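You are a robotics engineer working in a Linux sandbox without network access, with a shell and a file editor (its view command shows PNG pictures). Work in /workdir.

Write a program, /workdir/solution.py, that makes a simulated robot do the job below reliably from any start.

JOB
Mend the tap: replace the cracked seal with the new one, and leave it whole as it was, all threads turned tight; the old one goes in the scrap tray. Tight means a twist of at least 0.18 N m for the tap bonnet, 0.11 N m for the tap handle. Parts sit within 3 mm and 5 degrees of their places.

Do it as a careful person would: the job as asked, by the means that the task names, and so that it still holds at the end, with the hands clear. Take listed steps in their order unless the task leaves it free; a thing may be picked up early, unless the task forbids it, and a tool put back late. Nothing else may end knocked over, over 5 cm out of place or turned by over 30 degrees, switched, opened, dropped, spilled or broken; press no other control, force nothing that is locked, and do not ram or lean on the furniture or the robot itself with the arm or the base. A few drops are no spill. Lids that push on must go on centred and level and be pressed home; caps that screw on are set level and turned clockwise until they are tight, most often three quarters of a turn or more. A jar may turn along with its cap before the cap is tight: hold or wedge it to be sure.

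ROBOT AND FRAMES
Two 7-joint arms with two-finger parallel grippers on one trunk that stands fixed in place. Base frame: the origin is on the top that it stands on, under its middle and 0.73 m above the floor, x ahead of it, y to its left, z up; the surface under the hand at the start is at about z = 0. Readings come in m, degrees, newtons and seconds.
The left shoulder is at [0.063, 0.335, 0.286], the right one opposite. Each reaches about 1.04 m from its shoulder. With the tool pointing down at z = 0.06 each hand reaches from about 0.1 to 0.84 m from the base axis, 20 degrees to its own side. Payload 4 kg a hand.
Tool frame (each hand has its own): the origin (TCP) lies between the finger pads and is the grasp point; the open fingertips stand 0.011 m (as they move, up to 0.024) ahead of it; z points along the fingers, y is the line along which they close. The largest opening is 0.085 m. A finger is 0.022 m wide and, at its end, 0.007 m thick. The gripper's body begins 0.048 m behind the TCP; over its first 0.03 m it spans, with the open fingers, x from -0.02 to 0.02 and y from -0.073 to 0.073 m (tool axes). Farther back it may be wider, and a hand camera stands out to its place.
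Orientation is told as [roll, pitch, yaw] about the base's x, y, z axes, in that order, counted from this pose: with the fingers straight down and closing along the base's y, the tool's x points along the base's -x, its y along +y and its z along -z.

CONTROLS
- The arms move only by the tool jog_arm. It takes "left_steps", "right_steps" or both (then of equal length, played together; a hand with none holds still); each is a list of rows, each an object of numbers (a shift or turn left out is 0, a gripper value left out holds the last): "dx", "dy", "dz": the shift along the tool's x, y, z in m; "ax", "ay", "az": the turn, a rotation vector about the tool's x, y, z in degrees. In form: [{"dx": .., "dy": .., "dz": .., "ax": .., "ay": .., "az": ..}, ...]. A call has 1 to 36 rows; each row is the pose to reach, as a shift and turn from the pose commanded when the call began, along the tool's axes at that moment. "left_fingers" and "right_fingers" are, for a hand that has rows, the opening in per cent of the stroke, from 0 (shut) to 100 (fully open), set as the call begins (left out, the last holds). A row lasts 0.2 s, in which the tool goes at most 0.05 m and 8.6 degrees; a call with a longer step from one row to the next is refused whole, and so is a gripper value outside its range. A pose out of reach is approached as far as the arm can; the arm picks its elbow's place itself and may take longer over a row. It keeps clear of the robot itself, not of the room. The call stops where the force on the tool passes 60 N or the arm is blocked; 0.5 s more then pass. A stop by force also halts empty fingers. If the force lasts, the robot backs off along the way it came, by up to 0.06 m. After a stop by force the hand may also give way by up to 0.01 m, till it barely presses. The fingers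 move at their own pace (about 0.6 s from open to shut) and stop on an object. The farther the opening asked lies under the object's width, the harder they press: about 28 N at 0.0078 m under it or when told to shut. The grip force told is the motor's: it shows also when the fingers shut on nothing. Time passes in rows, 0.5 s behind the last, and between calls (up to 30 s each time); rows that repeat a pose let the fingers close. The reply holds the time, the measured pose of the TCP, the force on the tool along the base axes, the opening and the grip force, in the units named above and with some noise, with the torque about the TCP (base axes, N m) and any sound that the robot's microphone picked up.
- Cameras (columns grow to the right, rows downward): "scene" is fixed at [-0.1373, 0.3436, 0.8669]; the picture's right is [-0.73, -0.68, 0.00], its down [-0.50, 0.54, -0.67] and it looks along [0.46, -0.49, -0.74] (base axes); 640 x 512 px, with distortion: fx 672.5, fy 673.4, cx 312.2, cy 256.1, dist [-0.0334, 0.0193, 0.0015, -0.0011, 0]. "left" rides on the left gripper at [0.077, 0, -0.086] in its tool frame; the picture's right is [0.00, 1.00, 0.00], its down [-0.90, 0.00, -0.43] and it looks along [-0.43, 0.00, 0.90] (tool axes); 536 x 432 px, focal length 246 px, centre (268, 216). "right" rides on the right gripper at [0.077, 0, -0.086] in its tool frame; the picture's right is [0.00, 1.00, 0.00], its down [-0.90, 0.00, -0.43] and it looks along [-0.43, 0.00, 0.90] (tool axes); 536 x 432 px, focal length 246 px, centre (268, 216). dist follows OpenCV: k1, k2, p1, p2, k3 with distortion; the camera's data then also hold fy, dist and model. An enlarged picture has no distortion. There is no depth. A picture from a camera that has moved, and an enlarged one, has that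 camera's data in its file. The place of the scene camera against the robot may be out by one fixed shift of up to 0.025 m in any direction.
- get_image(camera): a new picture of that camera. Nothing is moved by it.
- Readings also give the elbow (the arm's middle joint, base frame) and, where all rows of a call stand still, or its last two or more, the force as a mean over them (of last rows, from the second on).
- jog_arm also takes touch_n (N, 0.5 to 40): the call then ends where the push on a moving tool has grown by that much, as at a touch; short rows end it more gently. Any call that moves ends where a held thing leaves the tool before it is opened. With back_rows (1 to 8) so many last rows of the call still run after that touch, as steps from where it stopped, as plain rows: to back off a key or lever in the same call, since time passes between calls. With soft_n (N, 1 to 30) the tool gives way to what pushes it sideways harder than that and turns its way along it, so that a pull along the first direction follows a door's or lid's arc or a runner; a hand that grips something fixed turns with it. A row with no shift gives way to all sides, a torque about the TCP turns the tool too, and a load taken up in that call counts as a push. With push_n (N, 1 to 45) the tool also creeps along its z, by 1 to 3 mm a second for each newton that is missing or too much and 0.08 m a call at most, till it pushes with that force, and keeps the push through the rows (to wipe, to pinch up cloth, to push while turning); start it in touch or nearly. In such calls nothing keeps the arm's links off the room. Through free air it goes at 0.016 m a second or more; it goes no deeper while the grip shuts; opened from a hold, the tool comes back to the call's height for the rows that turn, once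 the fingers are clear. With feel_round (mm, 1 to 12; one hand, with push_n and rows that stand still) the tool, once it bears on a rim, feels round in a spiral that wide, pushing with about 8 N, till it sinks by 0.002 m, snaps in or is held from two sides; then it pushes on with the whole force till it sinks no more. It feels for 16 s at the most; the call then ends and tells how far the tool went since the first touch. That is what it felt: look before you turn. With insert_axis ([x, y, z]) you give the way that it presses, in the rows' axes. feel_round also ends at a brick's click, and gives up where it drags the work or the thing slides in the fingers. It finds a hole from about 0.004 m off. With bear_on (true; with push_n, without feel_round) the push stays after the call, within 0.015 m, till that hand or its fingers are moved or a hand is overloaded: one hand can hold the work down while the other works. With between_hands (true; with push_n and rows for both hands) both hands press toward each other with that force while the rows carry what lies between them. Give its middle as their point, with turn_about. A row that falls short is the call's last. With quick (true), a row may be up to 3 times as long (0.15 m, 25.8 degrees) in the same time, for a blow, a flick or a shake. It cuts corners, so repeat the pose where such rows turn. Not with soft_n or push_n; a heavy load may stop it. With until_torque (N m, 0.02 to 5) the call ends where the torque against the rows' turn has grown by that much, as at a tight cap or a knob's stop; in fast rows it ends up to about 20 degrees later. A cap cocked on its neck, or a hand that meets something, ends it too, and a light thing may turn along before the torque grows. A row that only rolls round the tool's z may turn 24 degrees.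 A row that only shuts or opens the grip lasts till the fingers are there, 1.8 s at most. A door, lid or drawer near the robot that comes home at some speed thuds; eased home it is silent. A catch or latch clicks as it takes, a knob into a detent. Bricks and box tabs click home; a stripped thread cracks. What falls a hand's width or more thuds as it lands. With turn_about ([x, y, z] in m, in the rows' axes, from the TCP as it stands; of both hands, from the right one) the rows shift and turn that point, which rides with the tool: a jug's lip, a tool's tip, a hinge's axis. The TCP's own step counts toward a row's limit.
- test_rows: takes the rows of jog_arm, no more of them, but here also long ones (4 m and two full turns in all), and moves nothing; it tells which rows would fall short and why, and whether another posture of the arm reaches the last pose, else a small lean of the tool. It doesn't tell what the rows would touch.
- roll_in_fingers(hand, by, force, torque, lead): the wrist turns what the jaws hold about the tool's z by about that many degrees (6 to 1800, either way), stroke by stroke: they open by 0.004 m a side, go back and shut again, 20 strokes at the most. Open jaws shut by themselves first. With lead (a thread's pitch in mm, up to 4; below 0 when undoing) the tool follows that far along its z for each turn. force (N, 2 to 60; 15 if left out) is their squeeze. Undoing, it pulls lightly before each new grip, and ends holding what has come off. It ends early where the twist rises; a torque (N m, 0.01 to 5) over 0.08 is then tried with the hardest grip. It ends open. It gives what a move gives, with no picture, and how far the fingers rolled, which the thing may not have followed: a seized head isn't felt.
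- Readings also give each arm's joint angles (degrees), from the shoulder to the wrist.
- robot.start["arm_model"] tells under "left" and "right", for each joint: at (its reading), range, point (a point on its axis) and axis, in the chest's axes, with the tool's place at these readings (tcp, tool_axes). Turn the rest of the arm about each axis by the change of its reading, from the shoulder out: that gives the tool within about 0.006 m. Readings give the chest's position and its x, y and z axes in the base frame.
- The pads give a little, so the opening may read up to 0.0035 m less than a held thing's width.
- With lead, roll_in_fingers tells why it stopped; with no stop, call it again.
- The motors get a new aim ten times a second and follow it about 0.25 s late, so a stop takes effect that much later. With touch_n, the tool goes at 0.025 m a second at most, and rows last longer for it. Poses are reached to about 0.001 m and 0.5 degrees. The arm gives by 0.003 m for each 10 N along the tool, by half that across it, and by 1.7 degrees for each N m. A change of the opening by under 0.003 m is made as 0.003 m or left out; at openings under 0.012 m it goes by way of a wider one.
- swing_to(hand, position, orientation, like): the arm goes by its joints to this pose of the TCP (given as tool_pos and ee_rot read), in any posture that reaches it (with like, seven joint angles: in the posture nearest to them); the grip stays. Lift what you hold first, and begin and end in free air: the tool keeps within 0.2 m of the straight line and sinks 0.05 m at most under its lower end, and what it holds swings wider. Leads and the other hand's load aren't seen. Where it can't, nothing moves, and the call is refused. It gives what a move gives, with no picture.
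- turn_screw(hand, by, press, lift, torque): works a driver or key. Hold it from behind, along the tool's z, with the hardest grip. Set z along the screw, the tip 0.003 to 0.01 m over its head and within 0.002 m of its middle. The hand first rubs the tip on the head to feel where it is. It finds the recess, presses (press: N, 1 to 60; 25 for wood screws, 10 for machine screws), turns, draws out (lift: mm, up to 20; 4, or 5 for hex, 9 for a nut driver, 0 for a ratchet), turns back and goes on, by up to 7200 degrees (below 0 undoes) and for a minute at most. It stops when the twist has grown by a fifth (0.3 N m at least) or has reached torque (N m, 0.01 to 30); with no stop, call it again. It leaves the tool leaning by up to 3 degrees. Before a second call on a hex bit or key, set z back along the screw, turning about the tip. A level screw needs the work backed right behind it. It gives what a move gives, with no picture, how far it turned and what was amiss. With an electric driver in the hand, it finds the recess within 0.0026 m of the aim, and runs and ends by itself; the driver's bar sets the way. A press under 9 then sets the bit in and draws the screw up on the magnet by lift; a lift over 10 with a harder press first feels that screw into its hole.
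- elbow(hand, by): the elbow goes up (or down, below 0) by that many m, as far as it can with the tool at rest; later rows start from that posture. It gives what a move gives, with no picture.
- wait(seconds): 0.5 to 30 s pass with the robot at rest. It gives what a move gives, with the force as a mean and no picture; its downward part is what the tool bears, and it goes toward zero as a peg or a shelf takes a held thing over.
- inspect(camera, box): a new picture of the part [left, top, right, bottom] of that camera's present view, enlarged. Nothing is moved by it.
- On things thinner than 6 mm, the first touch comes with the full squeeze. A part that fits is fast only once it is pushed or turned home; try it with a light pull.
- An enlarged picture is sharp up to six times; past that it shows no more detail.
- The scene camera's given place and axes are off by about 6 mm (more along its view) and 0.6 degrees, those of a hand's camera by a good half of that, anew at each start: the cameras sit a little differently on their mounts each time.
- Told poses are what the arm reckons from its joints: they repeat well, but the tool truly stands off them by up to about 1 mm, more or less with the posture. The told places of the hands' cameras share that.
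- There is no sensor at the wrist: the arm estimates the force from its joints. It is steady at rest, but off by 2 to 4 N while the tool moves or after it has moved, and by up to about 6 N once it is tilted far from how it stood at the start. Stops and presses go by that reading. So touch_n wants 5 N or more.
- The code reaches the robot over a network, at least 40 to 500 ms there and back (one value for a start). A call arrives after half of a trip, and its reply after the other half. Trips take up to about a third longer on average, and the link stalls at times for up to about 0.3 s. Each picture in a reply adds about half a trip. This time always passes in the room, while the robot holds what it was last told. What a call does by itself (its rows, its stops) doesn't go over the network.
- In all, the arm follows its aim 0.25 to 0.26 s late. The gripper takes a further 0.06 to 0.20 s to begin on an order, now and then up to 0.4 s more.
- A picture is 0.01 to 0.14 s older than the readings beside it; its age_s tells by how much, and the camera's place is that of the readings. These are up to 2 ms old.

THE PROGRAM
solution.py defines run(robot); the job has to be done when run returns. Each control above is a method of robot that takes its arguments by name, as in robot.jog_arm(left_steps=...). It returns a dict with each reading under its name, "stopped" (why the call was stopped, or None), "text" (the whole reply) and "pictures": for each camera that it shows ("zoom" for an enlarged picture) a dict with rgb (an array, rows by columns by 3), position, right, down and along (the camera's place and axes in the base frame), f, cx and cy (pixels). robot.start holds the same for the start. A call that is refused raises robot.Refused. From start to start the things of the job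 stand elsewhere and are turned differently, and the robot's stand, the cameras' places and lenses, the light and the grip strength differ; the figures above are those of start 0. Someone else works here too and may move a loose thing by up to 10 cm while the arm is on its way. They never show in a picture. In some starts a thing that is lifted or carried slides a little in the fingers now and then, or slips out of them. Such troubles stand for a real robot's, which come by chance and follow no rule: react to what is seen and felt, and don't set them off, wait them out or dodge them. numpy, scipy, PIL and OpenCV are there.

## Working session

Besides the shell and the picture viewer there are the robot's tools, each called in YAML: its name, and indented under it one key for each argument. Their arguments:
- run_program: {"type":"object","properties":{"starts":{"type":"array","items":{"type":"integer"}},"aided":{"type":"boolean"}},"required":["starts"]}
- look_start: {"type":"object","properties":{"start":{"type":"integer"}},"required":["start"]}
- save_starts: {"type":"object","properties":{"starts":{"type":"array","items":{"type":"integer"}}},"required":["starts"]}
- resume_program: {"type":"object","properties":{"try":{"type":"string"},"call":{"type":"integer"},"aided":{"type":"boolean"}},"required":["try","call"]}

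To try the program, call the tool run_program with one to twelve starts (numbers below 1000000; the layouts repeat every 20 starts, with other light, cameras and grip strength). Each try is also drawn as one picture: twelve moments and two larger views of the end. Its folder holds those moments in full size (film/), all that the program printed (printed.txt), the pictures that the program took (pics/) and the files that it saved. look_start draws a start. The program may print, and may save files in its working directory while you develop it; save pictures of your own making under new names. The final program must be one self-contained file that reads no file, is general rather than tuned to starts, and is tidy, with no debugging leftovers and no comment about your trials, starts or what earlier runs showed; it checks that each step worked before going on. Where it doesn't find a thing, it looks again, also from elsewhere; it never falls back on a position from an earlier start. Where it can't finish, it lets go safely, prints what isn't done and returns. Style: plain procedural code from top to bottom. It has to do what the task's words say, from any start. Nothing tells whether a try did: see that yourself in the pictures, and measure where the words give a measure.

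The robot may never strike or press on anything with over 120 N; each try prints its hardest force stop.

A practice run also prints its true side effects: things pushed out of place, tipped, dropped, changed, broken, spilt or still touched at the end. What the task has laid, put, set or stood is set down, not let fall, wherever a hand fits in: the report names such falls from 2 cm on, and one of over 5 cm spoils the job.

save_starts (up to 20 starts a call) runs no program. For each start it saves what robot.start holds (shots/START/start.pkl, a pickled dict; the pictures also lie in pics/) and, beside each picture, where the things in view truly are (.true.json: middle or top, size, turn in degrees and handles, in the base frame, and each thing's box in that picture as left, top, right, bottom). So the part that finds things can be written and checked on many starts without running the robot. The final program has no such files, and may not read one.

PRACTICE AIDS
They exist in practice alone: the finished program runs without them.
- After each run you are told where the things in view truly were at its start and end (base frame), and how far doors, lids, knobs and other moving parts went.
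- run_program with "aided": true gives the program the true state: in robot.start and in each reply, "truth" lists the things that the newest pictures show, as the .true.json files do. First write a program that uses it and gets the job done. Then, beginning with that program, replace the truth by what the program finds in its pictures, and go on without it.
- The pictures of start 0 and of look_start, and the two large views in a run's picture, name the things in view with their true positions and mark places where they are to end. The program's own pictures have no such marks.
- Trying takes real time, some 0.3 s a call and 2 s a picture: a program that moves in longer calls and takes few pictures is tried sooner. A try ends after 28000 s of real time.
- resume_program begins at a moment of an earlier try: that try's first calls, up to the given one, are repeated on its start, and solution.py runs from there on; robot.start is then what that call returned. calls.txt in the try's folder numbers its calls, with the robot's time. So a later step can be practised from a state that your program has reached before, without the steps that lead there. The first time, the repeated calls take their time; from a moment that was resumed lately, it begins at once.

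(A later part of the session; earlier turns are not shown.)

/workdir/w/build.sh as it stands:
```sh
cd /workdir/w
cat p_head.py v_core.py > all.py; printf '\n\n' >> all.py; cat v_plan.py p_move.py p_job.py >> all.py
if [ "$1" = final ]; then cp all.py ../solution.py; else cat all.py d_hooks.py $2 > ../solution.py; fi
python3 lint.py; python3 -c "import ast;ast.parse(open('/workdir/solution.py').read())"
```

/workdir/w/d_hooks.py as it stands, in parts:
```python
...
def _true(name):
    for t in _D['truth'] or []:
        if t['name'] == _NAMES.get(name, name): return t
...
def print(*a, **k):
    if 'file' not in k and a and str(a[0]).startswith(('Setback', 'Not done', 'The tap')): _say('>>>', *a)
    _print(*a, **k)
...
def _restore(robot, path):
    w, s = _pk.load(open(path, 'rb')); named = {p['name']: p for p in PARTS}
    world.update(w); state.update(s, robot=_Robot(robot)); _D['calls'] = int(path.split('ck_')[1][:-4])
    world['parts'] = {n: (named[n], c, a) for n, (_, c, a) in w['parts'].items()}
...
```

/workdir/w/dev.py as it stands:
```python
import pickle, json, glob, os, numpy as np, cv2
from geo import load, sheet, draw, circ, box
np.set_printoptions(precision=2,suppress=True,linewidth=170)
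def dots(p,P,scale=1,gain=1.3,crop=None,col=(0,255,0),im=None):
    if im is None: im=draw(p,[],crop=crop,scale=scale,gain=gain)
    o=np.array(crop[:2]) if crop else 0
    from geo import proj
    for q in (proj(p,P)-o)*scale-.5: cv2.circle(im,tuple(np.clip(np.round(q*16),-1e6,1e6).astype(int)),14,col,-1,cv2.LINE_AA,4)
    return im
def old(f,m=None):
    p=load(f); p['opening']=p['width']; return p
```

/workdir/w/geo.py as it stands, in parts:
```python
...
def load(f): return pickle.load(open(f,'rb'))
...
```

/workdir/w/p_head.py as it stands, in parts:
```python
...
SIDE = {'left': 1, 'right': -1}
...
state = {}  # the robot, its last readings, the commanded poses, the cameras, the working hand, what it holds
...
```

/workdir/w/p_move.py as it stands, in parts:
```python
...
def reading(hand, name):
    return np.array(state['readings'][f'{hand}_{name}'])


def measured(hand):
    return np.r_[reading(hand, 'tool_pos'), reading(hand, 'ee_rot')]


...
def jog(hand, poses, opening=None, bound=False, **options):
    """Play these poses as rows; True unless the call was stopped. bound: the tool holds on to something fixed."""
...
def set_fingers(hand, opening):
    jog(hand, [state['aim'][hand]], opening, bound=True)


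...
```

```bash
cd /workdir/runs; awk '$1>525 && $1<800' 022_start16/log.txt | grep -v "  test" | cut -c1-200 | awk '!/stroke|set_finge/ || $1>700' | head -120
```

```text
 528.2 #255 see handle match 0.93 [356.2, 188.3, 39.5] [0.0, 0.0, 1.0] moved [0.1, 0.1, 0.0] err ([0.2, 0.3, -0.5], 'tilt', 0) 036_see_handle
 528.2 #256   jog r pick_up 2 [356.3, 188.8, 114.3] [0.0, 0.1, 0.1] F [-0.1, -2.8, 0.0] Tz -0.19 w 43.2 0.2 el 0.5  
 529.6 #257   jog r feel_to 11 [356.4, 188.9, 63.7] [0.0, 0.1, 0.1] F [0.1, -0.6, 1.0] Tz 0.02 w 43.2 0.1 el 0.48  
 532.5 #258 see handle match 0.78 [356.0, 188.3, 39.5] [0.0, 0.0, 1.0] moved [-0.2, 0.1, 0.0] err ([-0.0, 0.3, -0.5], 'tilt', 0) 037_see_handle
 532.5 #259   jog r pick_up 2 [356.4, 188.9, 63.7] [0.0, 0.1, 0.1] F [-0.1, -0.6, 1.0] Tz 0.02 w 43.2 0.0 el 0.48  
 534.0 #260   jog r feel_to 1 [356.4, 188.9, 63.7] [0.0, 0.1, 0.1] F [0.0, -0.4, 1.1] Tz 0.02 w 43.2 0.0 el 0.48  
 536.0 #262   jog r feel_to 5 [355.9, 188.7, 84.6] [0.0, 0.0, 0.2] F [0.2, -1.6, -2.2] Tz -0.28 w 30.4 37.8 el 0.48  
 537.7 #263 held handle match 0.79 [0.2, 0.2, 24.9] [-0.2, 0.3] was [0.5, -0.0, 24.4] [-0.2, 0.3] err ([-0.3, -0.1, -0.3], 'tilt', 0) 038_held_handle
 537.7 #264 plan right [170.0, 130.0, 186.0] [0.0, -0.2, 30.0] cost 0.3
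 537.7 #265   jog r travel 11 [318.5, 177.0, 224.5] [0.0, 0.0, 6.1] F [0.2, -0.6, -0.8] Tz -0.26 w 17.9 0.0 el 0.55 stopped in row 6 (right hand): the held thing left the tool; the commanded pose is n
 540.6 #265 >>> Setback: the handle has slipped out of the fingers.
 540.6 #265 free_the_hand []
 540.6 #266   jog r feel_to 6 [318.2, 177.4, 250.2] [0.0, 0.1, 6.0] F [-0.6, -1.5, -1.9] Tz -0.24 w 18.4 0.0 el 0.56  
 542.5 #266 look_for ['handle']
 542.5 #267   jog r overlook 13 [351.3, -150.3, 383.7] [0.0, 23.9, -5.9] F [0.3, -1.3, 0.6] Tz -0.33 w 59.6 0.0 el 0.62  
 545.8 #268 wide 039_wide_right
 545.8 #269   jog l overlook 14 [351.5, 249.5, 384.4] [-0.1, 24.1, 11.1] F [0.6, 1.9, 0.1] Tz 0.11 w 60.5 0.0 el 0.69  
 550.0 #270 wide 040_wide_left
 550.0 #271   jog r overlook 5 [390.0, -149.9, 419.6] [-0.3, -0.1, -6.0] F [-1.9, -0.7, 0.2] Tz 0.13 w 59.6 0.0 el 0.67  
 552.0 #272 wide 041_wide_right
 552.0 #273   jog l overlook 6 [389.7, 250.4, 420.6] [0.0, -0.2, 11.4] F [-1.7, 0.1, 0.6] Tz 0.18 w 60.5 0.2 el 0.71  
 554.2 #274 wide 042_wide_left
 554.2 #274 peaks [([350.0, 202.0], 0.49), ([328.0, 256.0], 0.45), ([332.0, 226.0], 0.37), ([528.0, -34.0], 0.11)]
 554.2 #274 identify ['handle']
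 554.2 #275   jog l travel 13 [279.3, 550.5, 420.2] [-0.1, 0.2, 99.9] F [1.5, 2.4, -0.1] Tz 0.18 w 60.5 0.0 el 0.71  
 558.6 #276 plan right [350.0, 202.0, 130.0] [0.0, 0.0, 0.0] cost 0.0
 558.6 #277   jog r travel 15 [350.3, 202.1, 130.6] [0.0, 0.0, -0.2] F [-0.2, -0.4, 1.7] Tz -0.1 w 59.6 0.0 el 0.5  
 563.3 #278 see handle match 0.72 [335.5, 229.7, 14.3] [-0.49, 0.87, 0.06] moved [-14.5, 27.7, -25.2] err ([0.5, -0.3, -0.7], 'tilt', 87) 043_see_handle
 563.3 #278 see handle match 0.72 [335.6, 229.7, 14.2] [-0.49, 0.87, 0.06] moved [0.0, 0.0, -0.1] err ([0.6, -0.3, -0.8], 'tilt', 87) 044_see_handle
 563.3 #279 plan right [350.0, 202.0, 130.0] [0.0, 0.0, 15.0] cost 1.6
 563.3 #280   jog r travel 3 [350.1, 202.0, 130.3] [0.1, 0.0, 15.1] F [-0.6, -1.3, 0.3] Tz -0.1 w 59.6 0.0 el 0.49  
 568.8 #281 see handle match 0.72 [335.5, 229.4, 14.3] [-0.48, 0.87, 0.06] moved [-14.5, 27.4, -25.2] err ([0.5, -0.6, -0.7], 'tilt', 87) 045_see_handle
 568.8 #281 see handle match 0.71 [335.6, 229.6, 14.0] [-0.48, 0.87, 0.06] moved [0.1, 0.1, -0.3] err ([0.6, -0.4, -1.0], 'tilt', 87) 046_see_handle
 568.8 #281 see handle match 0.73 [335.5, 229.5, 14.3] [-0.48, 0.87, 0.06] moved [-0.0, -0.3, -0.1] err ([0.5, -0.5, -0.7], 'tilt', 87) 047_see_handle
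 568.8 #281 see handle match 0.71 [335.5, 229.7, 14.3] [-0.49, 0.87, 0.06] moved [0.1, 0.3, -0.0] err ([0.5, -0.3, -0.7], 'tilt', 87) 048_see_handle
 568.8 #282 plan right [170.0, 130.0, 178.0] [0.0, 0.0, 30.0] cost 0.6
 568.8 #282 put_on_stud ['handle']
 568.8 #282 pick_up ['handle']
 568.8 #283   jog r travel 26 [279.7, -550.5, 419.1] [-0.2, 0.1, -99.9] F [0.4, -2.2, 1.7] Tz -0.11 w 59.6 0.0 el 0.71  
 582.2 #287 plan right [324.0, 251.0, 26.0] [0.0, 0.0, -60.9] cost 60.4
 582.2 #288   jog r travel 28 [326.9, 251.0, 75.8] [0.0, 0.1, -61.3] F [-0.8, -0.8, 0.6] Tz -0.13 w 43.7 0.1 el 0.46  
 592.3 #289   jog r travel 2 [324.2, 251.0, 76.4] [0.0, 0.1, -60.8] F [-0.1, -1.2, -0.6] Tz -0.11 w 43.7 0.0 el 0.46  
 593.4 #290 see handle match 0.76 [335.6, 230.0, 14.4] [-0.48, 0.87, 0.05] moved [0.0, 0.2, 0.1] err ([0.6, -0.0, -0.6], 'tilt', 87) 049_see_handle
 593.4 #291   jog r pick_up 2 [324.2, 251.0, 76.2] [0.0, 0.1, -60.8] F [-0.1, -0.9, -0.6] Tz -0.12 w 43.7 0.0 el 0.46  
 594.9 #292   jog r feel_to 11 [324.1, 251.1, 25.7] [-0.1, 0.0, -60.8] F [-0.5, -1.0, 2.5] Tz 0.04 w 43.7 0.1 el 0.43  
 597.8 #293 see handle match 0.78 [335.6, 229.9, 14.7] [-0.48, 0.87, 0.05] moved [0.1, -0.1, 0.2] err ([0.6, -0.1, -0.3], 'tilt', 87) 050_see_handle
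 597.8 #294   jog r pick_up 2 [324.6, 251.3, 25.4] [0.1, -0.2, -61.3] F [-1.6, 0.0, 1.8] Tz -0.1 w 43.7 0.1 el 0.43  
 599.2 #295   jog r feel_to 1 [324.6, 251.6, 26.8] [0.1, -0.2, -61.2] F [-1.6, 0.0, 0.9] Tz -0.2 w 43.7 0.1 el 0.43  
 601.5 #297   jog r feel_to 5 [324.3, 250.9, 47.0] [0.1, -0.2, -61.2] F [-0.4, -2.1, -1.6] Tz -0.41 w 30.8 37.4 el 0.44  
 603.2 #298 held handle match 0.76 [-23.9, -0.2, 12.7] [57.2, 1.0] was [-24.3, -0.0, 12.3] [57.2, -0.1] err ([-0.3, 0.8, 0.4], 'tilt', 87) 051_held_handle
 603.2 #298 put_aside ['right', 'right']
 603.2 #298 peaks [([356.0, 188.0], 0.32), ([176.0, 276.0], 0.31), ([226.0, 282.0], 0.25), ([264.0, -2.0], 0.21), ([346.0, 238.0], 0.21), ([340.0, 140.0], 0.17)]
 603.2 #299 plan right [363.0, 212.0, 27.0] [0.0, -3.3, -105.0] cost 25.0
 603.2 #300   jog r travel 7 [362.3, 211.7, 66.4] [-0.2, -3.5, -104.8] F [-0.7, -1.7, 0.5] Tz -0.05 w 30.8 37.9 el 0.44  
 608.7 #301 held handle match 0.77 [-24.4, -0.1, 12.4] [57.2, 0.9] was [-23.9, -0.2, 12.7] [57.2, 1.0] err ([0.7, 0.4, -0.5], 'tilt', 90) 052_held_handle
 608.7 #302   jog r bring_ove 2 [362.2, 211.8, 66.5] [-0.2, -3.5, -104.8] F [-0.5, -1.8, 0.6] Tz -0.05 w 30.8 37.9 el 0.44  
 610.4 #303   jog r feel_to 16 [362.9, 212.9, 26.3] [0.1, -3.1, -104.8] F [-1.0, -0.6, 1.6] Tz 0.0 w 30.8 37.7 el 0.42 stopped in row 16 (right hand): the force on the tool changed by as much as was a
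 615.8 #305   jog r set_down 3 [362.7, 212.7, 76.7] [0.1, -3.0, -104.8] F [-0.2, -0.5, 0.4] Tz -0.21 w 43.7 0.2 el 0.44  
 617.1 #306 see handle match 0.79 [353.8, 188.0, 14.4] [0.27, 0.96, 0.05] moved [-2.2, -0.0, 0.1] err ([-0.2, -0.0, -0.6], 'tilt', 87) 053_see_handle
 617.1 #306 pick_up ['handle']
 617.1 #307   jog r travel 28 [276.7, -549.6, 422.2] [0.2, -0.1, -100.2] F [-0.1, -0.6, 2.5] Tz -0.12 w 43.7 0.1 el 0.71  
 625.1 #308   jog r travel 2 [280.4, -549.1, 420.2] [-0.2, 0.1, -100.2] F [-1.2, -2.3, 1.9] Tz -0.04 w 43.7 0.2 el 0.71  
 627.8 #310 plan left [360.0, 212.0, 25.0] [0.0, 55.0, 74.3] cost 23.9
 627.8 #311   jog l travel 14 [359.0, 210.1, 75.7] [-0.5, 55.1, 73.7] F [-1.3, 2.5, 1.8] Tz 0.63 w 43.2 0.0 el 0.56  
 632.0 #312 see handle match 0.72 [353.9, 187.9, 14.5] [0.27, 0.96, 0.05] moved [0.0, -0.1, 0.1] err ([-0.1, -0.1, -0.5], 'tilt', 87) 054_see_handle
 632.0 #313   jog l pick_up 2 [360.9, 212.0, 75.8] [0.2, 54.8, 74.4] F [-2.4, 2.7, 1.3] Tz 0.65 w 43.2 0.0 el 0.56  
 633.5 #314   jog l feel_to 11 [360.6, 211.8, 25.1] [0.3, 55.0, 74.3] F [-1.6, 3.5, 0.5] Tz 0.49 w 43.2 0.1 el 0.5  
 636.4 #315 see handle match 0.78 [354.0, 187.5, 14.8] [0.27, 0.96, 0.05] moved [0.1, -0.4, 0.3] err ([0.0, -0.5, -0.2], 'tilt', 87) 055_see_handle
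 636.4 #316   jog l pick_up 2 [360.7, 211.8, 25.3] [0.2, 54.9, 74.3] F [-1.5, 3.5, 0.4] Tz 0.48 w 43.2 0.0 el 0.5  
 637.8 #317   jog l feel_to 1 [360.7, 211.8, 25.3] [0.3, 55.0, 74.3] F [-1.6, 3.5, 0.4] Tz 0.49 w 43.2 0.0 el 0.5  
 639.8 #319   jog l feel_to 5 [360.8, 211.0, 45.2] [0.3, 54.9, 74.3] F [-2.1, 2.0, 0.5] Tz 0.52 w 29.9 37.7 el 0.52  
 641.5 #320 held handle match 0.71 [6.2, -0.6, 26.0] [-30.0, -0.4] was [5.9, -0.0, 26.7] [-30.4, -0.0] err ([0.6, -0.0, 0.3], 'tilt', 87) 056_held_handle
 641.5 #320 put_aside ['left', 'right']
 641.5 #320 peaks [([356.0, 188.0], 0.32), ([264.0, -2.0], 0.21), ([346.0, 238.0], 0.2), ([340.0, 140.0], 0.17), ([402.0, 208.0], 0.16), ([264.0, -52.0], 0.15)]
 643.5 #322 plan left [256.0, -1.0, 65.0] [0.0, -31.6, 0.0] cost 3.1
 643.5 #323   jog l travel 30 [255.1, -0.7, 105.2] [0.0, -31.6, -0.2] F [1.8, -1.3, 0.2] Tz 0.12 w 29.9 37.9 el 0.63  
 651.1 #324 held handle match 0.74 [6.7, 0.2, 29.9] [-24.5, -0.1] was [6.2, -0.6, 26.0] [-30.0, -0.4] err ([-0.9, -0.5, 0.2], 'tilt', 6) 057_held_handle
 651.1 #325   jog l bring_ove 2 [257.0, -2.5, 109.2] [-0.1, -25.5, -0.1] F [1.1, 0.0, -0.7] Tz 0.15 w 29.9 37.2 el 0.64  
 653.1 #326 held handle match 0.72 [6.8, 0.1, 30.0] [-24.5, -0.1] was [6.7, 0.2, 29.9] [-24.5, -0.1] err ([-1.2, -0.5, 0.2], 'tilt', 0) 058_held_handle
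 653.1 #327   jog l bring_ove 2 [256.9, -2.1, 109.8] [0.0, -25.5, -0.1] F [1.5, -0.1, -0.5] Tz -0.01 w 29.9 38.2 el 0.64  
 654.6 #328   jog l feel_to 16 [257.3, -2.0, 69.4] [0.0, -25.5, -0.1] F [1.1, -1.0, 1.8] Tz -0.09 w 29.9 37.5 el 0.62 stopped in row 16 (left hand): the force on the tool changed by as much as was ask
 659.7 #330   jog l set_down 3 [257.4, -1.5, 119.4] [-0.1, -25.5, -0.1] F [0.9, 0.6, 0.8] Tz -0.21 w 43.9 0.1 el 0.64  
 661.0 #331 see handle match 0.78 [264.8, -2.0, 39.5] [0.0, -0.0, 1.0] moved [0.8, 0.0, 0.0] err ([-1.2, 0.0, -0.5], 'tilt', 0) 059_see_handle
 661.0 #331 pick_up ['handle']
 661.0 #332   jog l travel 18 [280.4, 550.4, 419.9] [0.5, -0.1, 100.2] F [-0.4, 0.9, 0.9] Tz 0.03 w 43.9 0.1 el 0.71  
 668.5 #334 plan right [265.0, -2.0, 64.0] [0.0, 0.0, 0.0] cost 0.9
 668.5 #335   jog r travel 20 [264.3, -2.0, 113.5] [0.0, 0.0, 0.0] F [0.4, -0.6, 1.0] Tz 0.13 w 43.7 0.1 el 0.62  
 674.5 #336 see handle match 0.91 [265.5, -1.5, 39.5] [0.0, 0.0, 1.0] moved [0.7, 0.4, -0.0] err ([-0.5, 0.5, -0.5], 'tilt', 0) 060_see_handle
 674.5 #337   jog r pick_up 2 [265.2, -1.4, 113.8] [0.0, -0.1, 0.0] F [-0.3, -1.0, 1.2] Tz 0.06 w 43.7 0.0 el 0.62  
 676.0 #338   jog r feel_to 10 [265.4, -1.4, 63.6] [0.0, 0.0, 0.0] F [-1.2, -1.9, 2.4] Tz 0.05 w 43.7 0.0 el 0.6  
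 678.8 #339 see handle match 0.81 [265.2, -1.5, 39.5] [0.0, 0.0, 1.0] moved [-0.3, 0.0, 0.0] err ([-0.8, 0.5, -0.5], 'tilt', 0) 061_see_handle
 678.8 #340   jog r pick_up 2 [265.6, -1.6, 64.0] [0.0, -0.1, 0.0] F [-1.5, -1.5, 2.2] Tz 0.04 w 43.7 0.0 el 0.6  
 680.2 #341   jog r feel_to 1 [265.6, -1.6, 64.0] [0.0, -0.1, 0.0] F [-1.4, -1.5, 2.7] Tz 0.04 w 43.7 0.0 el 0.6  
 682.3 #343   jog r feel_to 5 [265.3, -1.8, 83.8] [0.0, -0.1, -0.1] F [0.1, -1.2, -1.9] Tz -0.15 w 29.9 37.8 el 0.61  
 684.0 #344 held handle match 0.76 [0.5, 0.5, 24.3] [-0.2, 0.1] was [0.5, 0.0, 24.5] [-0.2, 0.0] err ([-0.2, 0.7, 0.5], 'tilt', 0) 062_held_handle
 686.4 #346 plan right [171.0, 130.0, 185.0] [0.0, -0.2, 30.0] cost 0.3
 686.4 #347   jog r travel 11 [170.9, 129.3, 202.7] [0.1, 0.1, 30.3] F [0.7, -1.2, 1.2] Tz 0.01 w 29.9 37.6 el 0.6  
 689.8 #348 held handle match 0.79 [0.0, 0.1, 24.3] [-0.3, 0.2] was [0.5, 0.5, 24.3] [-0.2, 0.1] err ([-0.3, 0.4, 0.4], 'tilt', 0) 063_held_handle
 689.8 #349   jog r bring_ove 2 [170.4, 130.0, 202.4] [0.2, -0.4, 29.8] F [0.9, -1.5, 0.7] Tz -0.04 w 29.9 37.9 el 0.61  
 691.3 #350   jog r feel_to 8 [170.0, 129.8, 185.6] [0.1, -0.3, 29.8] F [0.1, -1.5, 3.1] Tz -0.11 w 29.9 37.7 el 0.6 stopped in row 8 (right hand): the force on the tool changed by as much as was aske
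 693.7 #350 screw_on ['right']
 693.7 #351   jog r screw_on 17 [170.1, 130.1, 185.2] [0.1, -0.2, -89.8] F [-1.4, -1.0, 2.2] Tz -0.01 w 29.9 38.0 el 0.64  
 699.3 #353   jog r screw_on 2 [170.2, 130.1, 185.1] [0.1, -0.2, -89.8] F [-0.9, -1.9, 2.2] Tz 0.0 w 43.9 0.1 el 0.64  
 700.4 #354   jog r stroke 7 [170.3, 129.0, 185.5] [0.0, 0.1, 30.4] F [-0.1, -0.7, 1.4] Tz -0.03 w 43.9 0.0 el 0.52  
 703.3 #355   jog r set_finge 1 [170.2, 130.0, 185.1] [0.0, 0.0, 30.3] F [-0.8, 0.9, 1.7] Tz -0.17 w 30.4 37.2 el 0.52  
 704.4 #356   jog r stroke 8 [170.3, 130.3, 184.7] [-0.1, 0.4, -90.0] F [-1.7, 1.5, 0.0] Tz -0.13 w 30.4 37.8 el 0.65  
 707.3 #357   jog r stroke 7 [170.9, 129.5, 184.4] [0.0, 0.0, 30.0] F [0.1, -1.9, 0.8] Tz 0.05 w 43.2 0.1 el 0.53  
 710.4 #358   jog r set_finge 1 [170.9, 130.2, 184.9] [0.0, 0.0, 29.9] F [-0.8, -0.5, 0.9] Tz -0.07 w 30.4 37.4 el 0.53  
 711.6 #359   jog r stroke 8 [170.4, 129.3, 184.7] [-0.1, 0.3, -90.0] F [-0.1, -2.2, 2.5] Tz -0.07 w 30.4 37.4 el 0.66  
 714.2 #360   jog r stroke 7 [171.0, 130.1, 184.2] [0.1, 0.0, 30.2] F [0.1, -2.2, 1.2] Tz -0.03 w 43.2 0.0 el 0.52  
 717.1 #361   jog r set_finge 1 [170.7, 130.3, 184.0] [0.1, 0.2, 30.1] F [0.0, -0.6, 0.9] Tz -0.03 w 29.9 37.5 el 0.52  
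 718.4 #362   jog r stroke 8 [170.0, 129.5, 183.6] [0.0, 0.4, -90.2] F [1.8, -1.7, 1.8] Tz -0.14 w 29.9 37.6 el 0.66  
 721.0 #363   jog r stroke 8 [170.4, 129.7, 183.4] [-0.1, -0.3, 30.3] F [0.5, -1.5, 0.5] Tz 0.11 w 43.9 0.0 el 0.53  
 724.1 #364   jog r set_finge 1 [170.0, 129.9, 183.8] [-0.2, 0.2, 30.2] F [-0.4, -1.7, 0.1] Tz 0.11 w 30.4 37.6 el 0.52  
 725.2 #365   jog r stroke 8 [170.1, 130.1, 183.4] [-0.2, 0.4, -89.9] F [0.0, -1.7, 0.4] Tz -0.12 w 30.4 38.2 el 0.65  
 727.7 #366   jog r stroke 7 [170.9, 129.6, 183.2] [-0.1, -0.1, 30.0] F [0.0, -2.2, 1.6] Tz -0.32 w 43.2 0.1 el 0.52  
 730.5 #367   jog r set_finge 1 [170.2, 129.6, 183.8] [0.0, -0.2, 30.2] F [0.0, -2.3, 1.3] Tz -0.25 w 30.4 37.9 el 0.52  
 732.0 #368   jog r stroke 8 [170.2, 129.8, 183.6] [0.0, 0.5, -20.1] F [0.9, -1.0, 2.1] Tz -0.08 w 30.4 37.8 el 0.62 stopped in row 5 (right hand): the torque grew by the amount asked; the commanded p
 734.2 #369   jog r stroke 5 [170.5, 130.5, 183.7] [0.2, 0.2, 30.5] F [-1.0, -2.2, 0.8] Tz -0.16 w 43.2 0.0 el 0.57  
 736.5 #370   jog r set_finge 1 [170.4, 130.1, 183.5] [0.1, 0.2, 30.3] F [-0.5, -3.6, 1.4] Tz -0.25 w 29.9 38.4 el 0.57  
```

```bash
cd /workdir/runs; sed -n '/STEP scrap/,/STEP fit/p' 022_start14/log.txt | cut -c1-200 | tail -16
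```

```text
(no output)
```

```bash
cd /workdir/runs; awk '$1>736 && $1<860' 022_start16/log.txt | grep -v "  test" | cut -c1-200 | head -60
```

```text
 736.5 #370   jog r set_finge 1 [170.4, 130.1, 183.5] [0.1, 0.2, 30.3] F [-0.5, -3.6, 1.4] Tz -0.25 w 29.9 38.4 el 0.57  
 737.5 #371   jog r stroke 22 [170.4, 130.0, 183.4] [0.1, 0.2, -12.0] F [-0.6, -1.0, -0.9] Tz -0.02 w 29.9 37.6 el 0.6 stopped in row 10 (right hand): the torque grew by the amount asked; the commande
 741.2 #372   jog r stroke 8 [170.3, 129.7, 183.1] [0.1, 0.2, -41.9] F [0.4, -0.2, -0.1] Tz -0.34 w 29.9 37.5 el 0.62  
 743.5 #373   jog r set_finge 1 [170.2, 129.7, 183.0] [0.1, 0.2, -41.9] F [-0.2, -0.1, -0.3] Tz -0.32 w 43.9 0.2 el 0.62  
 744.6 #373 check_seated ['right', 'handle']
 744.6 #374   jog r check_sea 3 [170.5, 129.8, 238.6] [0.1, 0.3, -41.9] F [-0.1, -1.3, -0.3] Tz -0.35 w 43.9 0.1 el 0.63  
 745.9 #375   jog r check_sea 2 [170.4, 129.8, 238.2] [0.1, 0.2, -41.9] F [-0.2, -1.2, -0.4] Tz -0.34 w 43.9 0.0 el 0.63  
 747.0 #376 stud handle match 0.92 over seat [-0.3, 0.5, 4.7] err ([-0.1, 0.4, -0.8], 'tilt', 0) 064_stud_handle
 747.0 #377   jog r check_sea 7 [170.2, 130.2, 238.6] [0.0, 0.3, 3.2] F [-0.5, -1.9, 0.5] Tz -0.07 w 43.9 0.0 el 0.61  
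 749.4 #378 stud handle match 0.88 over seat [-0.3, 0.2, 4.9] err ([-0.2, 0.1, -0.6], 'tilt', 0) 065_stud_handle
 749.4 #378 >>> Setback: the handle is not at its seat.
 749.4 #378 free_the_hand []
 749.4 #379   jog r feel_to 3 [170.5, 130.1, 250.2] [0.0, 0.3, 3.2] F [-0.5, -2.5, -1.3] Tz -0.29 w 43.9 0.2 el 0.61  
 753.3 #381 plan right [170.0, 130.0, 178.0] [0.0, 0.0, 30.0] cost 0.6
 753.3 #381 put_on_stud ['handle']
 753.3 #381 unscrew ['handle']
 755.9 #383 plan right [170.0, 130.0, 178.0] [0.0, 0.0, 30.0] cost 0.6
 755.9 #384   jog r travel 14 [169.9, 129.9, 227.8] [-0.1, 0.0, -89.9] F [-0.7, -2.1, 1.7] Tz -0.17 w 43.9 0.1 el 0.64  
 759.7 #385   jog r feel_to 9 [170.7, 129.9, 182.1] [-0.1, -0.1, -89.9] F [0.3, -2.3, 3.0] Tz -0.13 w 43.9 0.1 el 0.63  
 762.2 #386   jog r set_finge 1 [170.4, 129.9, 182.4] [-0.1, 0.0, -89.9] F [-1.1, -2.5, 3.1] Tz -0.21 w 30.4 37.9 el 0.63  
 763.3 #387   jog r stroke 9 [170.3, 129.9, 182.7] [-0.1, -0.3, 30.3] F [-0.4, -0.4, -7.6] Tz -0.17 w 30.4 37.7 el 0.5  
 766.5 #388   jog r stroke 7 [170.1, 130.5, 184.1] [-0.4, 0.1, -90.3] F [-0.9, -1.2, -0.3] Tz -0.12 w 43.9 0.0 el 0.65  
 769.7 #389   jog r set_finge 1 [170.3, 130.0, 182.9] [0.1, -0.3, -90.1] F [-1.5, -2.6, 0.0] Tz -0.01 w 30.4 38.4 el 0.65  
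 771.0 #390   jog r stroke 9 [170.2, 129.7, 183.4] [0.1, -0.6, 30.2] F [-3.7, -0.7, -7.0] Tz -0.14 w 30.4 37.9 el 0.51  
 773.9 #391   jog r stroke 7 [170.6, 129.9, 184.3] [-0.3, 0.1, -90.5] F [-1.2, -1.0, 0.6] Tz -0.16 w 43.2 0.1 el 0.65  
 777.6 #392   jog r set_finge 1 [170.3, 129.8, 184.1] [-0.3, 0.1, -90.3] F [-1.5, -1.0, 0.8] Tz -0.2 w 29.9 38.0 el 0.65  
 778.7 #393   jog r stroke 9 [170.5, 130.0, 184.6] [-0.1, -0.4, 30.0] F [-1.0, -1.7, -9.0] Tz -0.29 w 29.9 37.8 el 0.52  
 781.6 #394   jog r stroke 7 [169.8, 130.3, 184.3] [-0.1, 0.2, -90.2] F [-0.5, -0.9, -1.2] Tz -0.15 w 43.9 0.1 el 0.66  
 784.7 #395   jog r set_finge 1 [170.1, 130.1, 183.9] [-0.1, 0.1, -89.9] F [-0.1, -1.3, -0.6] Tz -0.22 w 30.4 37.7 el 0.66  
 786.0 #396   jog r stroke 9 [170.2, 130.0, 184.4] [0.0, -0.4, 30.4] F [-4.1, -0.7, -7.2] Tz -0.18 w 30.4 37.8 el 0.52  
 788.9 #397   jog r stroke 7 [169.9, 130.5, 184.6] [0.2, 0.0, -90.3] F [-0.1, -1.6, 1.4] Tz -0.13 w 43.9 0.1 el 0.65  
 792.6 #398   jog r set_finge 1 [170.1, 130.3, 184.3] [0.2, -0.1, -90.2] F [0.3, -1.7, 1.3] Tz -0.12 w 30.4 37.6 el 0.65  
 794.0 #399   jog r stroke 9 [169.9, 129.9, 184.8] [0.2, -0.4, 30.4] F [-3.4, 0.0, -7.9] Tz -0.07 w 30.4 37.7 el 0.53  
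 796.9 #400   jog r stroke 7 [169.7, 130.1, 185.0] [-0.3, -0.1, -90.1] F [-0.3, -2.1, 0.4] Tz 0.04 w 43.2 0.1 el 0.66  
 800.7 #401   jog r set_finge 1 [170.2, 130.1, 185.0] [-0.1, 0.0, -89.9] F [-0.1, -2.5, 1.6] Tz 0.08 w 29.9 38.3 el 0.66  
 802.0 #402   jog r stroke 9 [170.5, 130.3, 188.0] [0.0, -0.1, 29.9] F [0.0, -0.4, -0.7] Tz -0.1 w 29.9 37.9 el 0.53  
 804.9 #403   jog r feel_to 3 [170.2, 130.0, 202.5] [0.0, -0.1, 29.9] F [-1.5, -0.6, -1.7] Tz -0.55 w 29.9 38.3 el 0.54  
 806.3 #404 held handle match 0.79 [0.8, 0.3, 24.3] [-1.0, 0.1] was [0.5, -0.0, 24.6] [-0.1, 0.0] err ([-0.6, -0.1, 0.2], 'tilt', 1) 066_held_handle
 808.7 #406 plan right [171.0, 130.0, 185.0] [0.0, -1.0, 30.0] cost 0.3
 808.7 #407   jog r travel 2 [171.4, 129.3, 203.3] [0.2, -0.8, 29.9] F [-1.8, -0.7, -1.4] Tz -0.22 w 29.9 37.6 el 0.54  
 810.1 #408 held handle match 0.78 [0.6, 0.6, 25.0] [-0.9, 0.1] was [0.8, 0.3, 24.3] [-1.0, 0.1] err ([-0.2, -0.2, -0.7], 'tilt', 0) 067_held_handle
 810.1 #409   jog r bring_ove 2 [171.4, 129.4, 203.1] [0.2, -0.8, 29.9] F [-1.6, -0.9, -1.4] Tz -0.22 w 29.9 37.8 el 0.54  
 811.6 #410   jog r feel_to 8 [170.4, 129.9, 185.8] [0.1, -0.8, 29.9] F [0.2, -1.0, 1.4] Tz -0.16 w 29.9 37.8 el 0.54 stopped in row 8 (right hand): the force on the tool changed by as much as was ask
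 814.0 #410 screw_on ['right']
 814.0 #411   jog r screw_on 17 [170.3, 129.9, 185.4] [0.1, -0.8, -90.0] F [1.1, 1.9, 0.2] Tz 0.05 w 29.9 37.9 el 0.61  
 818.1 #412   jog r set_finge 1 [169.9, 129.1, 185.1] [0.1, -0.8, -90.0] F [0.1, -0.9, 0.6] Tz -0.11 w 43.9 0.1 el 0.61  
 819.2 #413   jog r screw_on 2 [170.6, 129.7, 184.9] [0.1, -0.1, -90.0] F [-0.7, -1.3, 0.1] Tz -0.04 w 43.9 0.0 el 0.61  
 820.4 #414   jog r stroke 7 [170.0, 130.0, 184.8] [-0.2, -0.2, 30.2] F [-0.4, -1.7, 1.0] Tz -0.13 w 43.9 0.0 el 0.49  
 823.4 #415   jog r set_finge 1 [170.1, 129.8, 184.5] [-0.2, -0.2, 30.1] F [-0.2, -1.7, 1.7] Tz -0.16 w 30.4 37.9 el 0.49  
 824.5 #416   jog r stroke 8 [170.2, 130.2, 184.2] [-0.2, 0.3, -90.0] F [-1.7, 0.6, 2.1] Tz -0.01 w 30.4 37.8 el 0.65  
 827.1 #417   jog r stroke 7 [170.9, 129.4, 184.4] [0.0, -0.3, 30.1] F [-0.7, -2.3, 0.7] Tz -0.07 w 43.9 0.0 el 0.49  
 830.1 #418   jog r set_finge 1 [170.3, 129.8, 184.5] [-0.1, -0.3, 30.1] F [-1.1, 0.0, 1.2] Tz 0.04 w 30.4 37.9 el 0.49  
 831.3 #419   jog r stroke 8 [170.2, 129.8, 184.2] [-0.1, 0.3, -90.3] F [-0.2, -0.7, 0.9] Tz -0.12 w 30.4 38.0 el 0.65  
 833.8 #420   jog r stroke 8 [170.4, 129.2, 183.8] [-0.2, -0.4, 29.9] F [-0.4, -1.9, 0.6] Tz -0.12 w 43.2 0.1 el 0.49  
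 837.5 #421   jog r set_finge 1 [168.9, 129.1, 183.9] [-0.2, -0.4, 30.0] F [-2.4, -2.4, 0.7] Tz -0.15 w 29.9 37.9 el 0.49  
 838.6 #422   jog r stroke 8 [170.2, 131.4, 183.9] [-0.1, 0.3, -90.4] F [0.0, 2.5, 0.8] Tz -0.15 w 29.9 37.3 el 0.65  
 841.1 #423   jog r stroke 8 [170.3, 129.4, 183.6] [0.0, -0.3, 30.3] F [-1.2, -1.4, 1.2] Tz -0.15 w 43.9 0.0 el 0.57  
 844.8 #424   jog r set_finge 1 [170.0, 129.8, 183.5] [0.0, -0.3, 30.2] F [-1.5, -0.2, 2.3] Tz -0.18 w 30.4 38.0 el 0.57  
 846.6 #425   jog r stroke 8 [170.1, 130.3, 183.3] [0.0, 0.3, -90.4] F [-1.6, 1.3, 1.1] Tz -0.09 w 30.4 37.5 el 0.65  
 849.1 #426   jog r stroke 8 [170.9, 129.4, 182.8] [-0.3, -0.1, 30.1] F [-0.4, -0.9, 3.0] Tz -0.13 w 43.2 0.1 el 0.54  
```

```bash
cd /workdir/runs; sed -n '/ scrap_old_seal/,/ fit_new_seal/p' 022_start14/log.txt | cut -c1-200 | tail -16; grep -c STEP 022_start14/log.txt; grep -n "attempt" ../w/d_hooks.py; ls 022_start14/*ck*
```

```text
 300.9 #147   jog r feel_to 11 [169.0, 180.2, 165.5] [0.2, -0.3, 0.1] F [1.1, -2.4, 1.0] Tz -0.01 w 20.8 9.7 el 0.55  
 303.7 #148 held cracked seal match 0.83 [0.1, 0.3, 20.1] [-0.2, 0.1] was [-0.0, 0.0, 20.7] [-0.7, 0.2] err ([0.0, 0.6, 0.4], 'tilt', 0) 020_held_cracked_seal
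 303.7 #149 plan right [194.0, -109.0, 30.0] [0.0, 9.8, 0.0] cost 2.6
 303.7 #150   jog r travel 12 [193.9, -109.3, 109.5] [-0.2, 9.9, 0.1] F [-0.1, -2.8, 1.3] Tz -0.05 w 20.8 9.2 el 0.59  
 307.2 #151 held cracked seal match 0.88 [0.4, 0.3, 19.6] [-0.4, 0.1] was [0.1, 0.3, 20.1] [-0.2, 0.1] err ([-0.9, -0.0, 0.2], 'tilt', 10) 021_held_cracked_seal
 307.2 #152   jog r bring_ove 2 [194.4, -108.4, 108.6] [0.2, 9.5, 0.2] F [-0.1, -2.9, 1.4] Tz -0.04 w 20.8 9.4 el 0.59  
 308.3 #153 wide 022_wide_right
 308.3 #153 in_tray True [190.8, -108.4, 9.5]
 308.3 #154   jog r feel_to 27 [193.8, -109.1, 29.6] [0.2, 9.5, 0.2] F [-2.0, -2.6, 5.4] Tz -0.04 w 20.8 9.3 el 0.55  
 314.3 #155   jog r set_finge 1 [194.4, -108.6, 28.8] [0.2, 9.5, -0.2] F [-1.0, -2.3, 1.3] Tz 0.04 w 33.5 0.0 el 0.55  
 315.3 #156   jog r set_down 3 [194.5, -108.9, 78.6] [0.2, 9.5, -0.3] F [-0.4, -1.8, 0.7] Tz -0.2 w 33.5 0.1 el 0.58  
 316.4 #157 see cracked seal match 0.96 [190.5, -110.3, 9.6] [-0.0, 0.0, 1.0] moved [-0.3, -1.9, 0.1] err ([-0.5, -0.3, -0.4], 'tilt', 0) 023_see_cracked_seal
 316.4 #158 wide 024_wide_right
 316.4 #158 in_tray True [190.5, -110.3, 9.6]
 316.4 #158 STEP g []
 316.4 #158 fit_new_seal []
7
65:_attempt = attempt
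66:def attempt(step, *a):
70:    return _attempt(step, *a)
77:    while steps and attempt(*steps[0]): steps.pop(0)
022_start14/018_see_cracked_seal.pkl
022_start14/019_see_cracked_seal.pkl
022_start14/020_held_cracked_seal.pkl
022_start14/021_held_cracked_seal.pkl
022_start14/023_see_cracked_seal.pkl
022_start14/ck_137.pkl
022_start14/ck_158.pkl
022_start14/ck_178.pkl
022_start14/ck_233.pkl
022_start14/ck_34.pkl
022_start14/ck_99.pkl
```

```bash
cd /workdir/w; python3 - <<'EOF'
from dev import *
for f in sorted(glob.glob('../runs/022_start16/06[3-9]*.pkl')):
    p=load(f)
    print(f[-22:], [(x['centre'],x.get('yaw',x.get('turn'))) for x in p['truth'] if x['name']=='tap handle'])
print([x for x in p['truth'] if x['name']=='tap handle'])
EOF
cd ../runs; for d in 019_start2[1-7] 021_start8 021_start9 022*; do echo $d; grep -A1 -B1 "torque grew" $d/log.txt | grep -v "^--" | awk '{for(i=1;i<=NF;i++) if($i=="Tz") printf "%s%s ", $(i+1), ($0~/torque grew/?"*":"")} END{print ""}'; done
```

```text
16/063_held_handle.pkl [([0.171, 0.129, 0.178], 131.0)]
16/064_stud_handle.pkl [([0.17, 0.13, 0.159], 128.0)]
16/065_stud_handle.pkl [([0.17, 0.13, 0.159], 128.0)]
16/066_held_handle.pkl [([0.17, 0.13, 0.178], 132.0)]
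16/067_held_handle.pkl [([0.171, 0.13, 0.179], 132.0)]
16/068_stud_handle.pkl [([0.17, 0.13, 0.154], 131.0)]
[{'name': 'tap handle', 'centre': [0.17, 0.13, 0.154], 'size': [0.031, 0.031, 0.079], 'yaw': 131.0, 'tilt': 0, 'foot_top_z': [0.114, 0.193]}]
019_start21
0.05 -0.09* -0.07 -0.2 -0.15* 0.47 -0.04 -0.1* 0.08 0.12 -0.22* 0.66 
019_start22
0.07 -0.69* -0.05 -0.17 -0.34* 0.55 0.06 -0.18* 0.03 0.03 -0.07* 0.48 
019_start23
-0.17 -0.35* -0.04 -0.02 -0.01* -0.06 0.0 -0.33* -0.11 -0.05 -0.1* 0.36 
019_start24
-0.08 -0.2* 0.22 0.21 0.1* 0.51 0.25 0.13* 0.24 0.21 -0.03* 0.72 
019_start25
-0.06 -0.59* -0.02 -0.08 -0.04* 0.18 -0.07 -0.21* -0.09 -0.06 -0.17* 0.38 
019_start26
-0.07 -0.02* 0.13 0.33 -0.17* 0.64 0.07 -0.12* 0.14 0.15 -0.01* 0.88 
019_start27
-0.03 -0.12* -0.09 -0.01 -0.16* 0.35 -0.22 -0.3* 0.05 0.03 -0.07* 0.44 
021_start8
-0.09 -0.06* 0.08 -0.05 -0.24* 0.07 0.01 -0.03* 0.06 0.08 -0.04* 0.4 
021_start9
0.14 0.1* 0.28 0.23 -0.21* 0.44 -0.11 -0.09* 0.06 -0.11 0.29* 0.06 -0.03 -0.08* 0.02 0.02 -0.12* 0.6 
022_start12
-0.02 -0.48* 0.13 0.29 -0.46* -0.05 0.05 -0.13* 0.03 0.14 -0.01* 0.52 
022_start14
-0.02 0.16* 0.05 0.18 0.07* 0.24 0.0 -0.24* -0.05 -0.02 -0.15* 0.5 
022_start16
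-0.12 -0.77* -0.09 -0.09 -0.3* 0.21 -0.25 -0.08* -0.16 -0.25 -0.02* -0.34 -0.09 -0.01* -0.09 -0.07 -0.27* 0.72 
022_start17
-0.16 -0.42* 0.05 0.14 -0.23* 0.18 0.11 -0.02* 0.03 0.03 -0.14* 0.66 
```

```bash
cd /workdir/runs; python3 - <<'EOF'
import glob,re
for d in sorted(glob.glob('019_start2[1-7]')+glob.glob('021_start[89]')+glob.glob('022*')):
    L=[l for l in open(d+'/log.txt') if '  jog ' in l]
    tz=lambda l: float(re.search(r'Tz (\S+)',l).group(1)); w=lambda l: float(re.search(r' w (\S+) (\S+)',l).group(1)); ff=lambda l: float(re.search(r' w (\S+) (\S+)',l).group(2))
    out=''
    for i,l in enumerate(L[:-2]):
        if 'torque grew' in l and w(L[i+1])<36 and w(L[i+2])>40:
            out+='  held %.2f open %.2f diff %.2f grip %.0f |'%(tz(L[i+1]),tz(L[i+2]),tz(L[i+1])-tz(L[i+2]),ff(L[i+1]))
    print(d,out)
EOF
sed -n '/ screw_on \[/,/check_seated/p' 022_start12/log.txt | head -34 | tail -14 | cut -c1-150
```

```text
019_start21   held 0.47 open 0.08 diff 0.39 grip 38 |  held 0.66 open -0.04 diff 0.70 grip 38 |
019_start22   held 0.55 open -0.10 diff 0.65 grip 43 |  held 0.48 open 0.02 diff 0.46 grip 44 |
019_start23   held -0.06 open -0.14 diff 0.08 grip 24 |  held 0.36 open -0.23 diff 0.59 grip 24 |
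019_start24   held 0.51 open 0.07 diff 0.44 grip 29 |  held 0.72 open 0.22 diff 0.50 grip 29 |
019_start25   held 0.18 open -0.14 diff 0.32 grip 29 |  held 0.38 open -0.13 diff 0.51 grip 28 |
019_start26   held 0.64 open 0.13 diff 0.51 grip 41 |  held 0.88 open 0.21 diff 0.67 grip 42 |
019_start27   held 0.35 open -0.16 diff 0.51 grip 26 |  held 0.44 open -0.07 diff 0.51 grip 27 |
021_start8   held 0.07 open 0.02 diff 0.05 grip 27 |  held 0.40 open 0.07 diff 0.33 grip 27 |
021_start9   held 0.44 open 0.13 diff 0.31 grip 28 |  held 0.60 open 0.11 diff 0.49 grip 28 |
022_start12   held -0.05 open -0.06 diff 0.01 grip 36 |  held 0.52 open 0.11 diff 0.41 grip 35 |
022_start14   held 0.24 open -0.01 diff 0.25 grip 24 |  held 0.50 open 0.13 diff 0.37 grip 24 |
022_start16   held 0.21 open -0.05 diff 0.26 grip 38 |  held -0.34 open -0.32 diff -0.02 grip 38 |  held 0.72 open 0.08 diff 0.64 grip 38 |
022_start17   held 0.18 open 0.06 diff 0.12 grip 36 |  held 0.66 open 0.04 diff 0.62 grip 36 |
 456.8 #238   jog r set_finge 1 [170.6, 130.0, 107.0] [0.0, -0.2, 30.0] F [0.4, 0.5, -0.2] Tz 0.18 w 34.8 35.8 el 0.62  
 457.8 #239   jog r stroke 8 [169.8, 129.1, 106.5] [-0.2, -0.1, -90.3] F [0.7, -2.2, -0.7] Tz 0.14 w 34.8 35.6 el 0.58  
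 460.7 #240   jog r stroke 8 [170.5, 129.7, 105.9] [-0.1, 0.1, 30.2] F [0.5, -0.4, -0.7] Tz 0.06 w 47.3 0.1 el 0.62  
 463.9 #241   jog r set_finge 1 [170.4, 130.0, 106.1] [0.0, 0.1, 30.1] F [-0.2, 0.6, -0.7] Tz 0.06 w 34.8 36.0 el 0.62  
 465.1 #242   jog r stroke 8 [170.2, 129.6, 105.6] [-0.1, -0.1, -89.9] F [2.2, 0.5, 0.1] Tz 0.05 w 34.8 35.5 el 0.58  
 468.1 #243   jog r stroke 7 [170.8, 130.1, 105.7] [-0.1, 0.0, 30.1] F [-0.4, 1.3, -0.8] Tz 0.03 w 47.3 0.0 el 0.62  
 471.1 #244   jog r set_finge 1 [170.5, 130.1, 105.7] [-0.2, 0.1, 30.0] F [-0.4, 2.4, 0.0] Tz 0.03 w 34.8 36.1 el 0.62  
 472.3 #245   jog r stroke 8 [170.0, 129.3, 105.6] [-0.2, -0.2, -90.1] F [0.8, -2.0, 1.3] Tz 0.19 w 34.8 35.7 el 0.58  
 475.2 #246   jog r stroke 8 [169.8, 129.6, 106.1] [-0.1, 0.0, 30.4] F [1.1, 0.1, -0.4] Tz -0.01 w 47.3 0.1 el 0.62  
 478.2 #247   jog r set_finge 1 [170.0, 129.8, 105.3] [-0.1, 0.0, 29.7] F [2.0, -0.4, -0.4] Tz -0.02 w 34.8 36.3 el 0.62  
 479.2 #248   jog r stroke 8 [171.2, 129.9, 105.6] [0.1, 0.3, 0.1] F [2.5, 1.7, 0.4] Tz -0.48 w 34.0 35.7 el 0.61 stopped in row 5 (right hand): the t
 480.9 #249   jog r stroke 4 [168.7, 129.9, 105.4] [-0.2, -0.1, 31.3] F [1.3, 0.3, 0.3] Tz 0.13 w 47.3 0.1 el 0.62  
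 482.6 #250   jog r set_finge 1 [168.8, 129.4, 105.5] [-0.2, -0.1, 31.2] F [2.0, -2.1, 0.1] Tz 0.29 w 34.0 35.4 el 0.62  
 483.8 #251   jog r stroke 22 [169.1, 129.6, 105.5] [-0.1, -0.1, 29.1] F [0.7, 0.0, 0.9] Tz -0.46 w 34.0 35.6 el 0.62 stopped in row 4 (right hand): t
```

```bash
cd /workdir/w; cat > e20.py <<'EOF'

def run(robot):
    _restore(robot, sorted(__import__('glob').glob('/workdir/runs/022_start12/ck_*.pkl'), key=lambda s:int(s.split('ck_')[1][:-4]))[-2])
    state['readings'] = state['robot'].wait(seconds=0.5); h='right'
    state['aim'] = {k: measured(k) for k in SIDE}
    def yaw():
        state['robot'].inspect(camera=h, box=[200,150,300,230]); t=_true('bonnet'); return t and t['yaw']
    def steps(n, by, pics=3):
        out=[]
        for k in range(n):
            p = state['aim'][h] + [0,0,0,0,0,by]
            jog(h, [p,p,p], bound=True); state['aim'][h]=p
            out.append('%.0f:%.2f/%.1f'%(measured(h)[5], reading(h,'ft_torque')[2], reading(h,'width')*1000) + ('(%s)'%yaw() if k%pics==pics-1 else ''))
        print(' '.join(out))
    print(yaw(), reading(h,'ft_torque'))
    steps(33,-3)
    set_fingers(h, 0.047); print('open', reading(h,'ft_torque')[2], yaw())
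    set_fingers(h, 0.022); print('shut', reading(h,'ft_torque')[2])
    steps(24,1.5)
EOF
sh build.sh x e20.py; ls ../runs/022_start12/ck*
```

```text
undefined set() unused {None} long [793, 1180] lines 1333
../runs/022_start12/ck_102.pkl
../runs/022_start12/ck_145.pkl
../runs/022_start12/ck_169.pkl
../runs/022_start12/ck_192.pkl
../runs/022_start12/ck_256.pkl
../runs/022_start12/ck_35.pkl
```

resume_program:
  try: "022_start12"
  call: 247
  aided: true

```text
start 12: the program ran to its end; ended at 558 s after 81 calls; force stops 0; side effects: drip bonnet is still touched; picture: runs/023_start12/film.png
truly, at the start (base frame, m): new seal middle [0.102, 0.173, 0.006], turned 116.0 degrees; tap bonnet middle [0.17, 0.13, 0.089], turned -90.0 degrees; tap handle middle [0.17, 0.13, 0.154], turned -90.0 degrees; drip scrap top [0.216, -0.16, 0.004], turned -123.0 degrees; leaflet middle [0.455, -0.241, 0.133], turned -82.0 degrees
truly, at the end (base frame, m): new seal middle [0.17, 0.13, 0.092], turned 162.0 degrees; tap bonnet middle [0.17, 0.13, 0.089], turned -80.0 degrees; tap handle middle [0.355, 0.192, 0.04], turned -110.0 degrees; cracked seal middle [0.217, -0.162, 0.01], turned -105.0 degrees; drip scrap top [0.216, -0.161, 0.004], turned -123.0 degrees; handle rest middle [0.105, 0.018, 0.017], turned -75.0 degrees; scrap tray middle [0.216, -0.161, 0.013], turned -123.0 degrees; tap spares carton middle [0.46, 0.55, 0.028], turned -98.0 degrees
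-87.0 [-0.04  0.24  0.1 ]
27:0.18/34.8 24:-0.04/34.8 21:0.02/34.8(-95.0) 18:0.16/34.8 15:0.12/34.3 12:0.05/34.0(-96.0) 9:0.09/34.0 6:-0.06/34.0 4:0.29/33.6(-102.0) 1:0.50/34.0 -2:0.54/34.0 -5:0.58/34.0(-108.0) -8:0.51/34.3 -11:0.50/34.8 -14:0.42/34.8(-109.0) -18:0.40/34.8 -20:0.38/34.8 -24:0.25/34.8(-109.0) -27:0.10/34.3 -30:0.08/34.3 -33:0.25/34.0(-109.0) -35:0.32/34.0 -38:0.63/34.3 -41:0.33/34.3(-110.0) -44:0.21/34.8 -48:0.24/34.8 -50:0.17/34.8(-110.0) -54:-0.02/34.8 -57:0.10/34.8 -60:0.00/34.3(-110.0) -63:-0.03/34.0 -65:0.36/33.6 -68:0.41/34.0(-110.0)
open 0.11 -110.0
shut 0.19
-68:0.13/34.0 -66:-0.03/34.0 -65:-0.26/33.6(-110.0) -64:-0.51/34.0 -62:-0.52/34.0 -61:-0.34/34.0(-108.0) -59:-0.40/34.0 -58:-0.34/34.0 -56:-0.24/34.0(-104.0) -55:-0.17/34.0 -53:-0.15/34.0 -52:-0.14/34.0(-100.0) -50:-0.13/34.0 -48:-0.23/34.0 -47:-0.15/34.0(-94.0) -45:-0.11/34.0 -44:-0.14/34.0 -42:-0.09/34.0(-89.0) -41:0.17/34.0 -39:0.05/34.0 -37:0.06/34.0(-84.0) -36:0.06/34.0 -35:-0.08/34.0 -33:0.07/34.0(-80.0)
```

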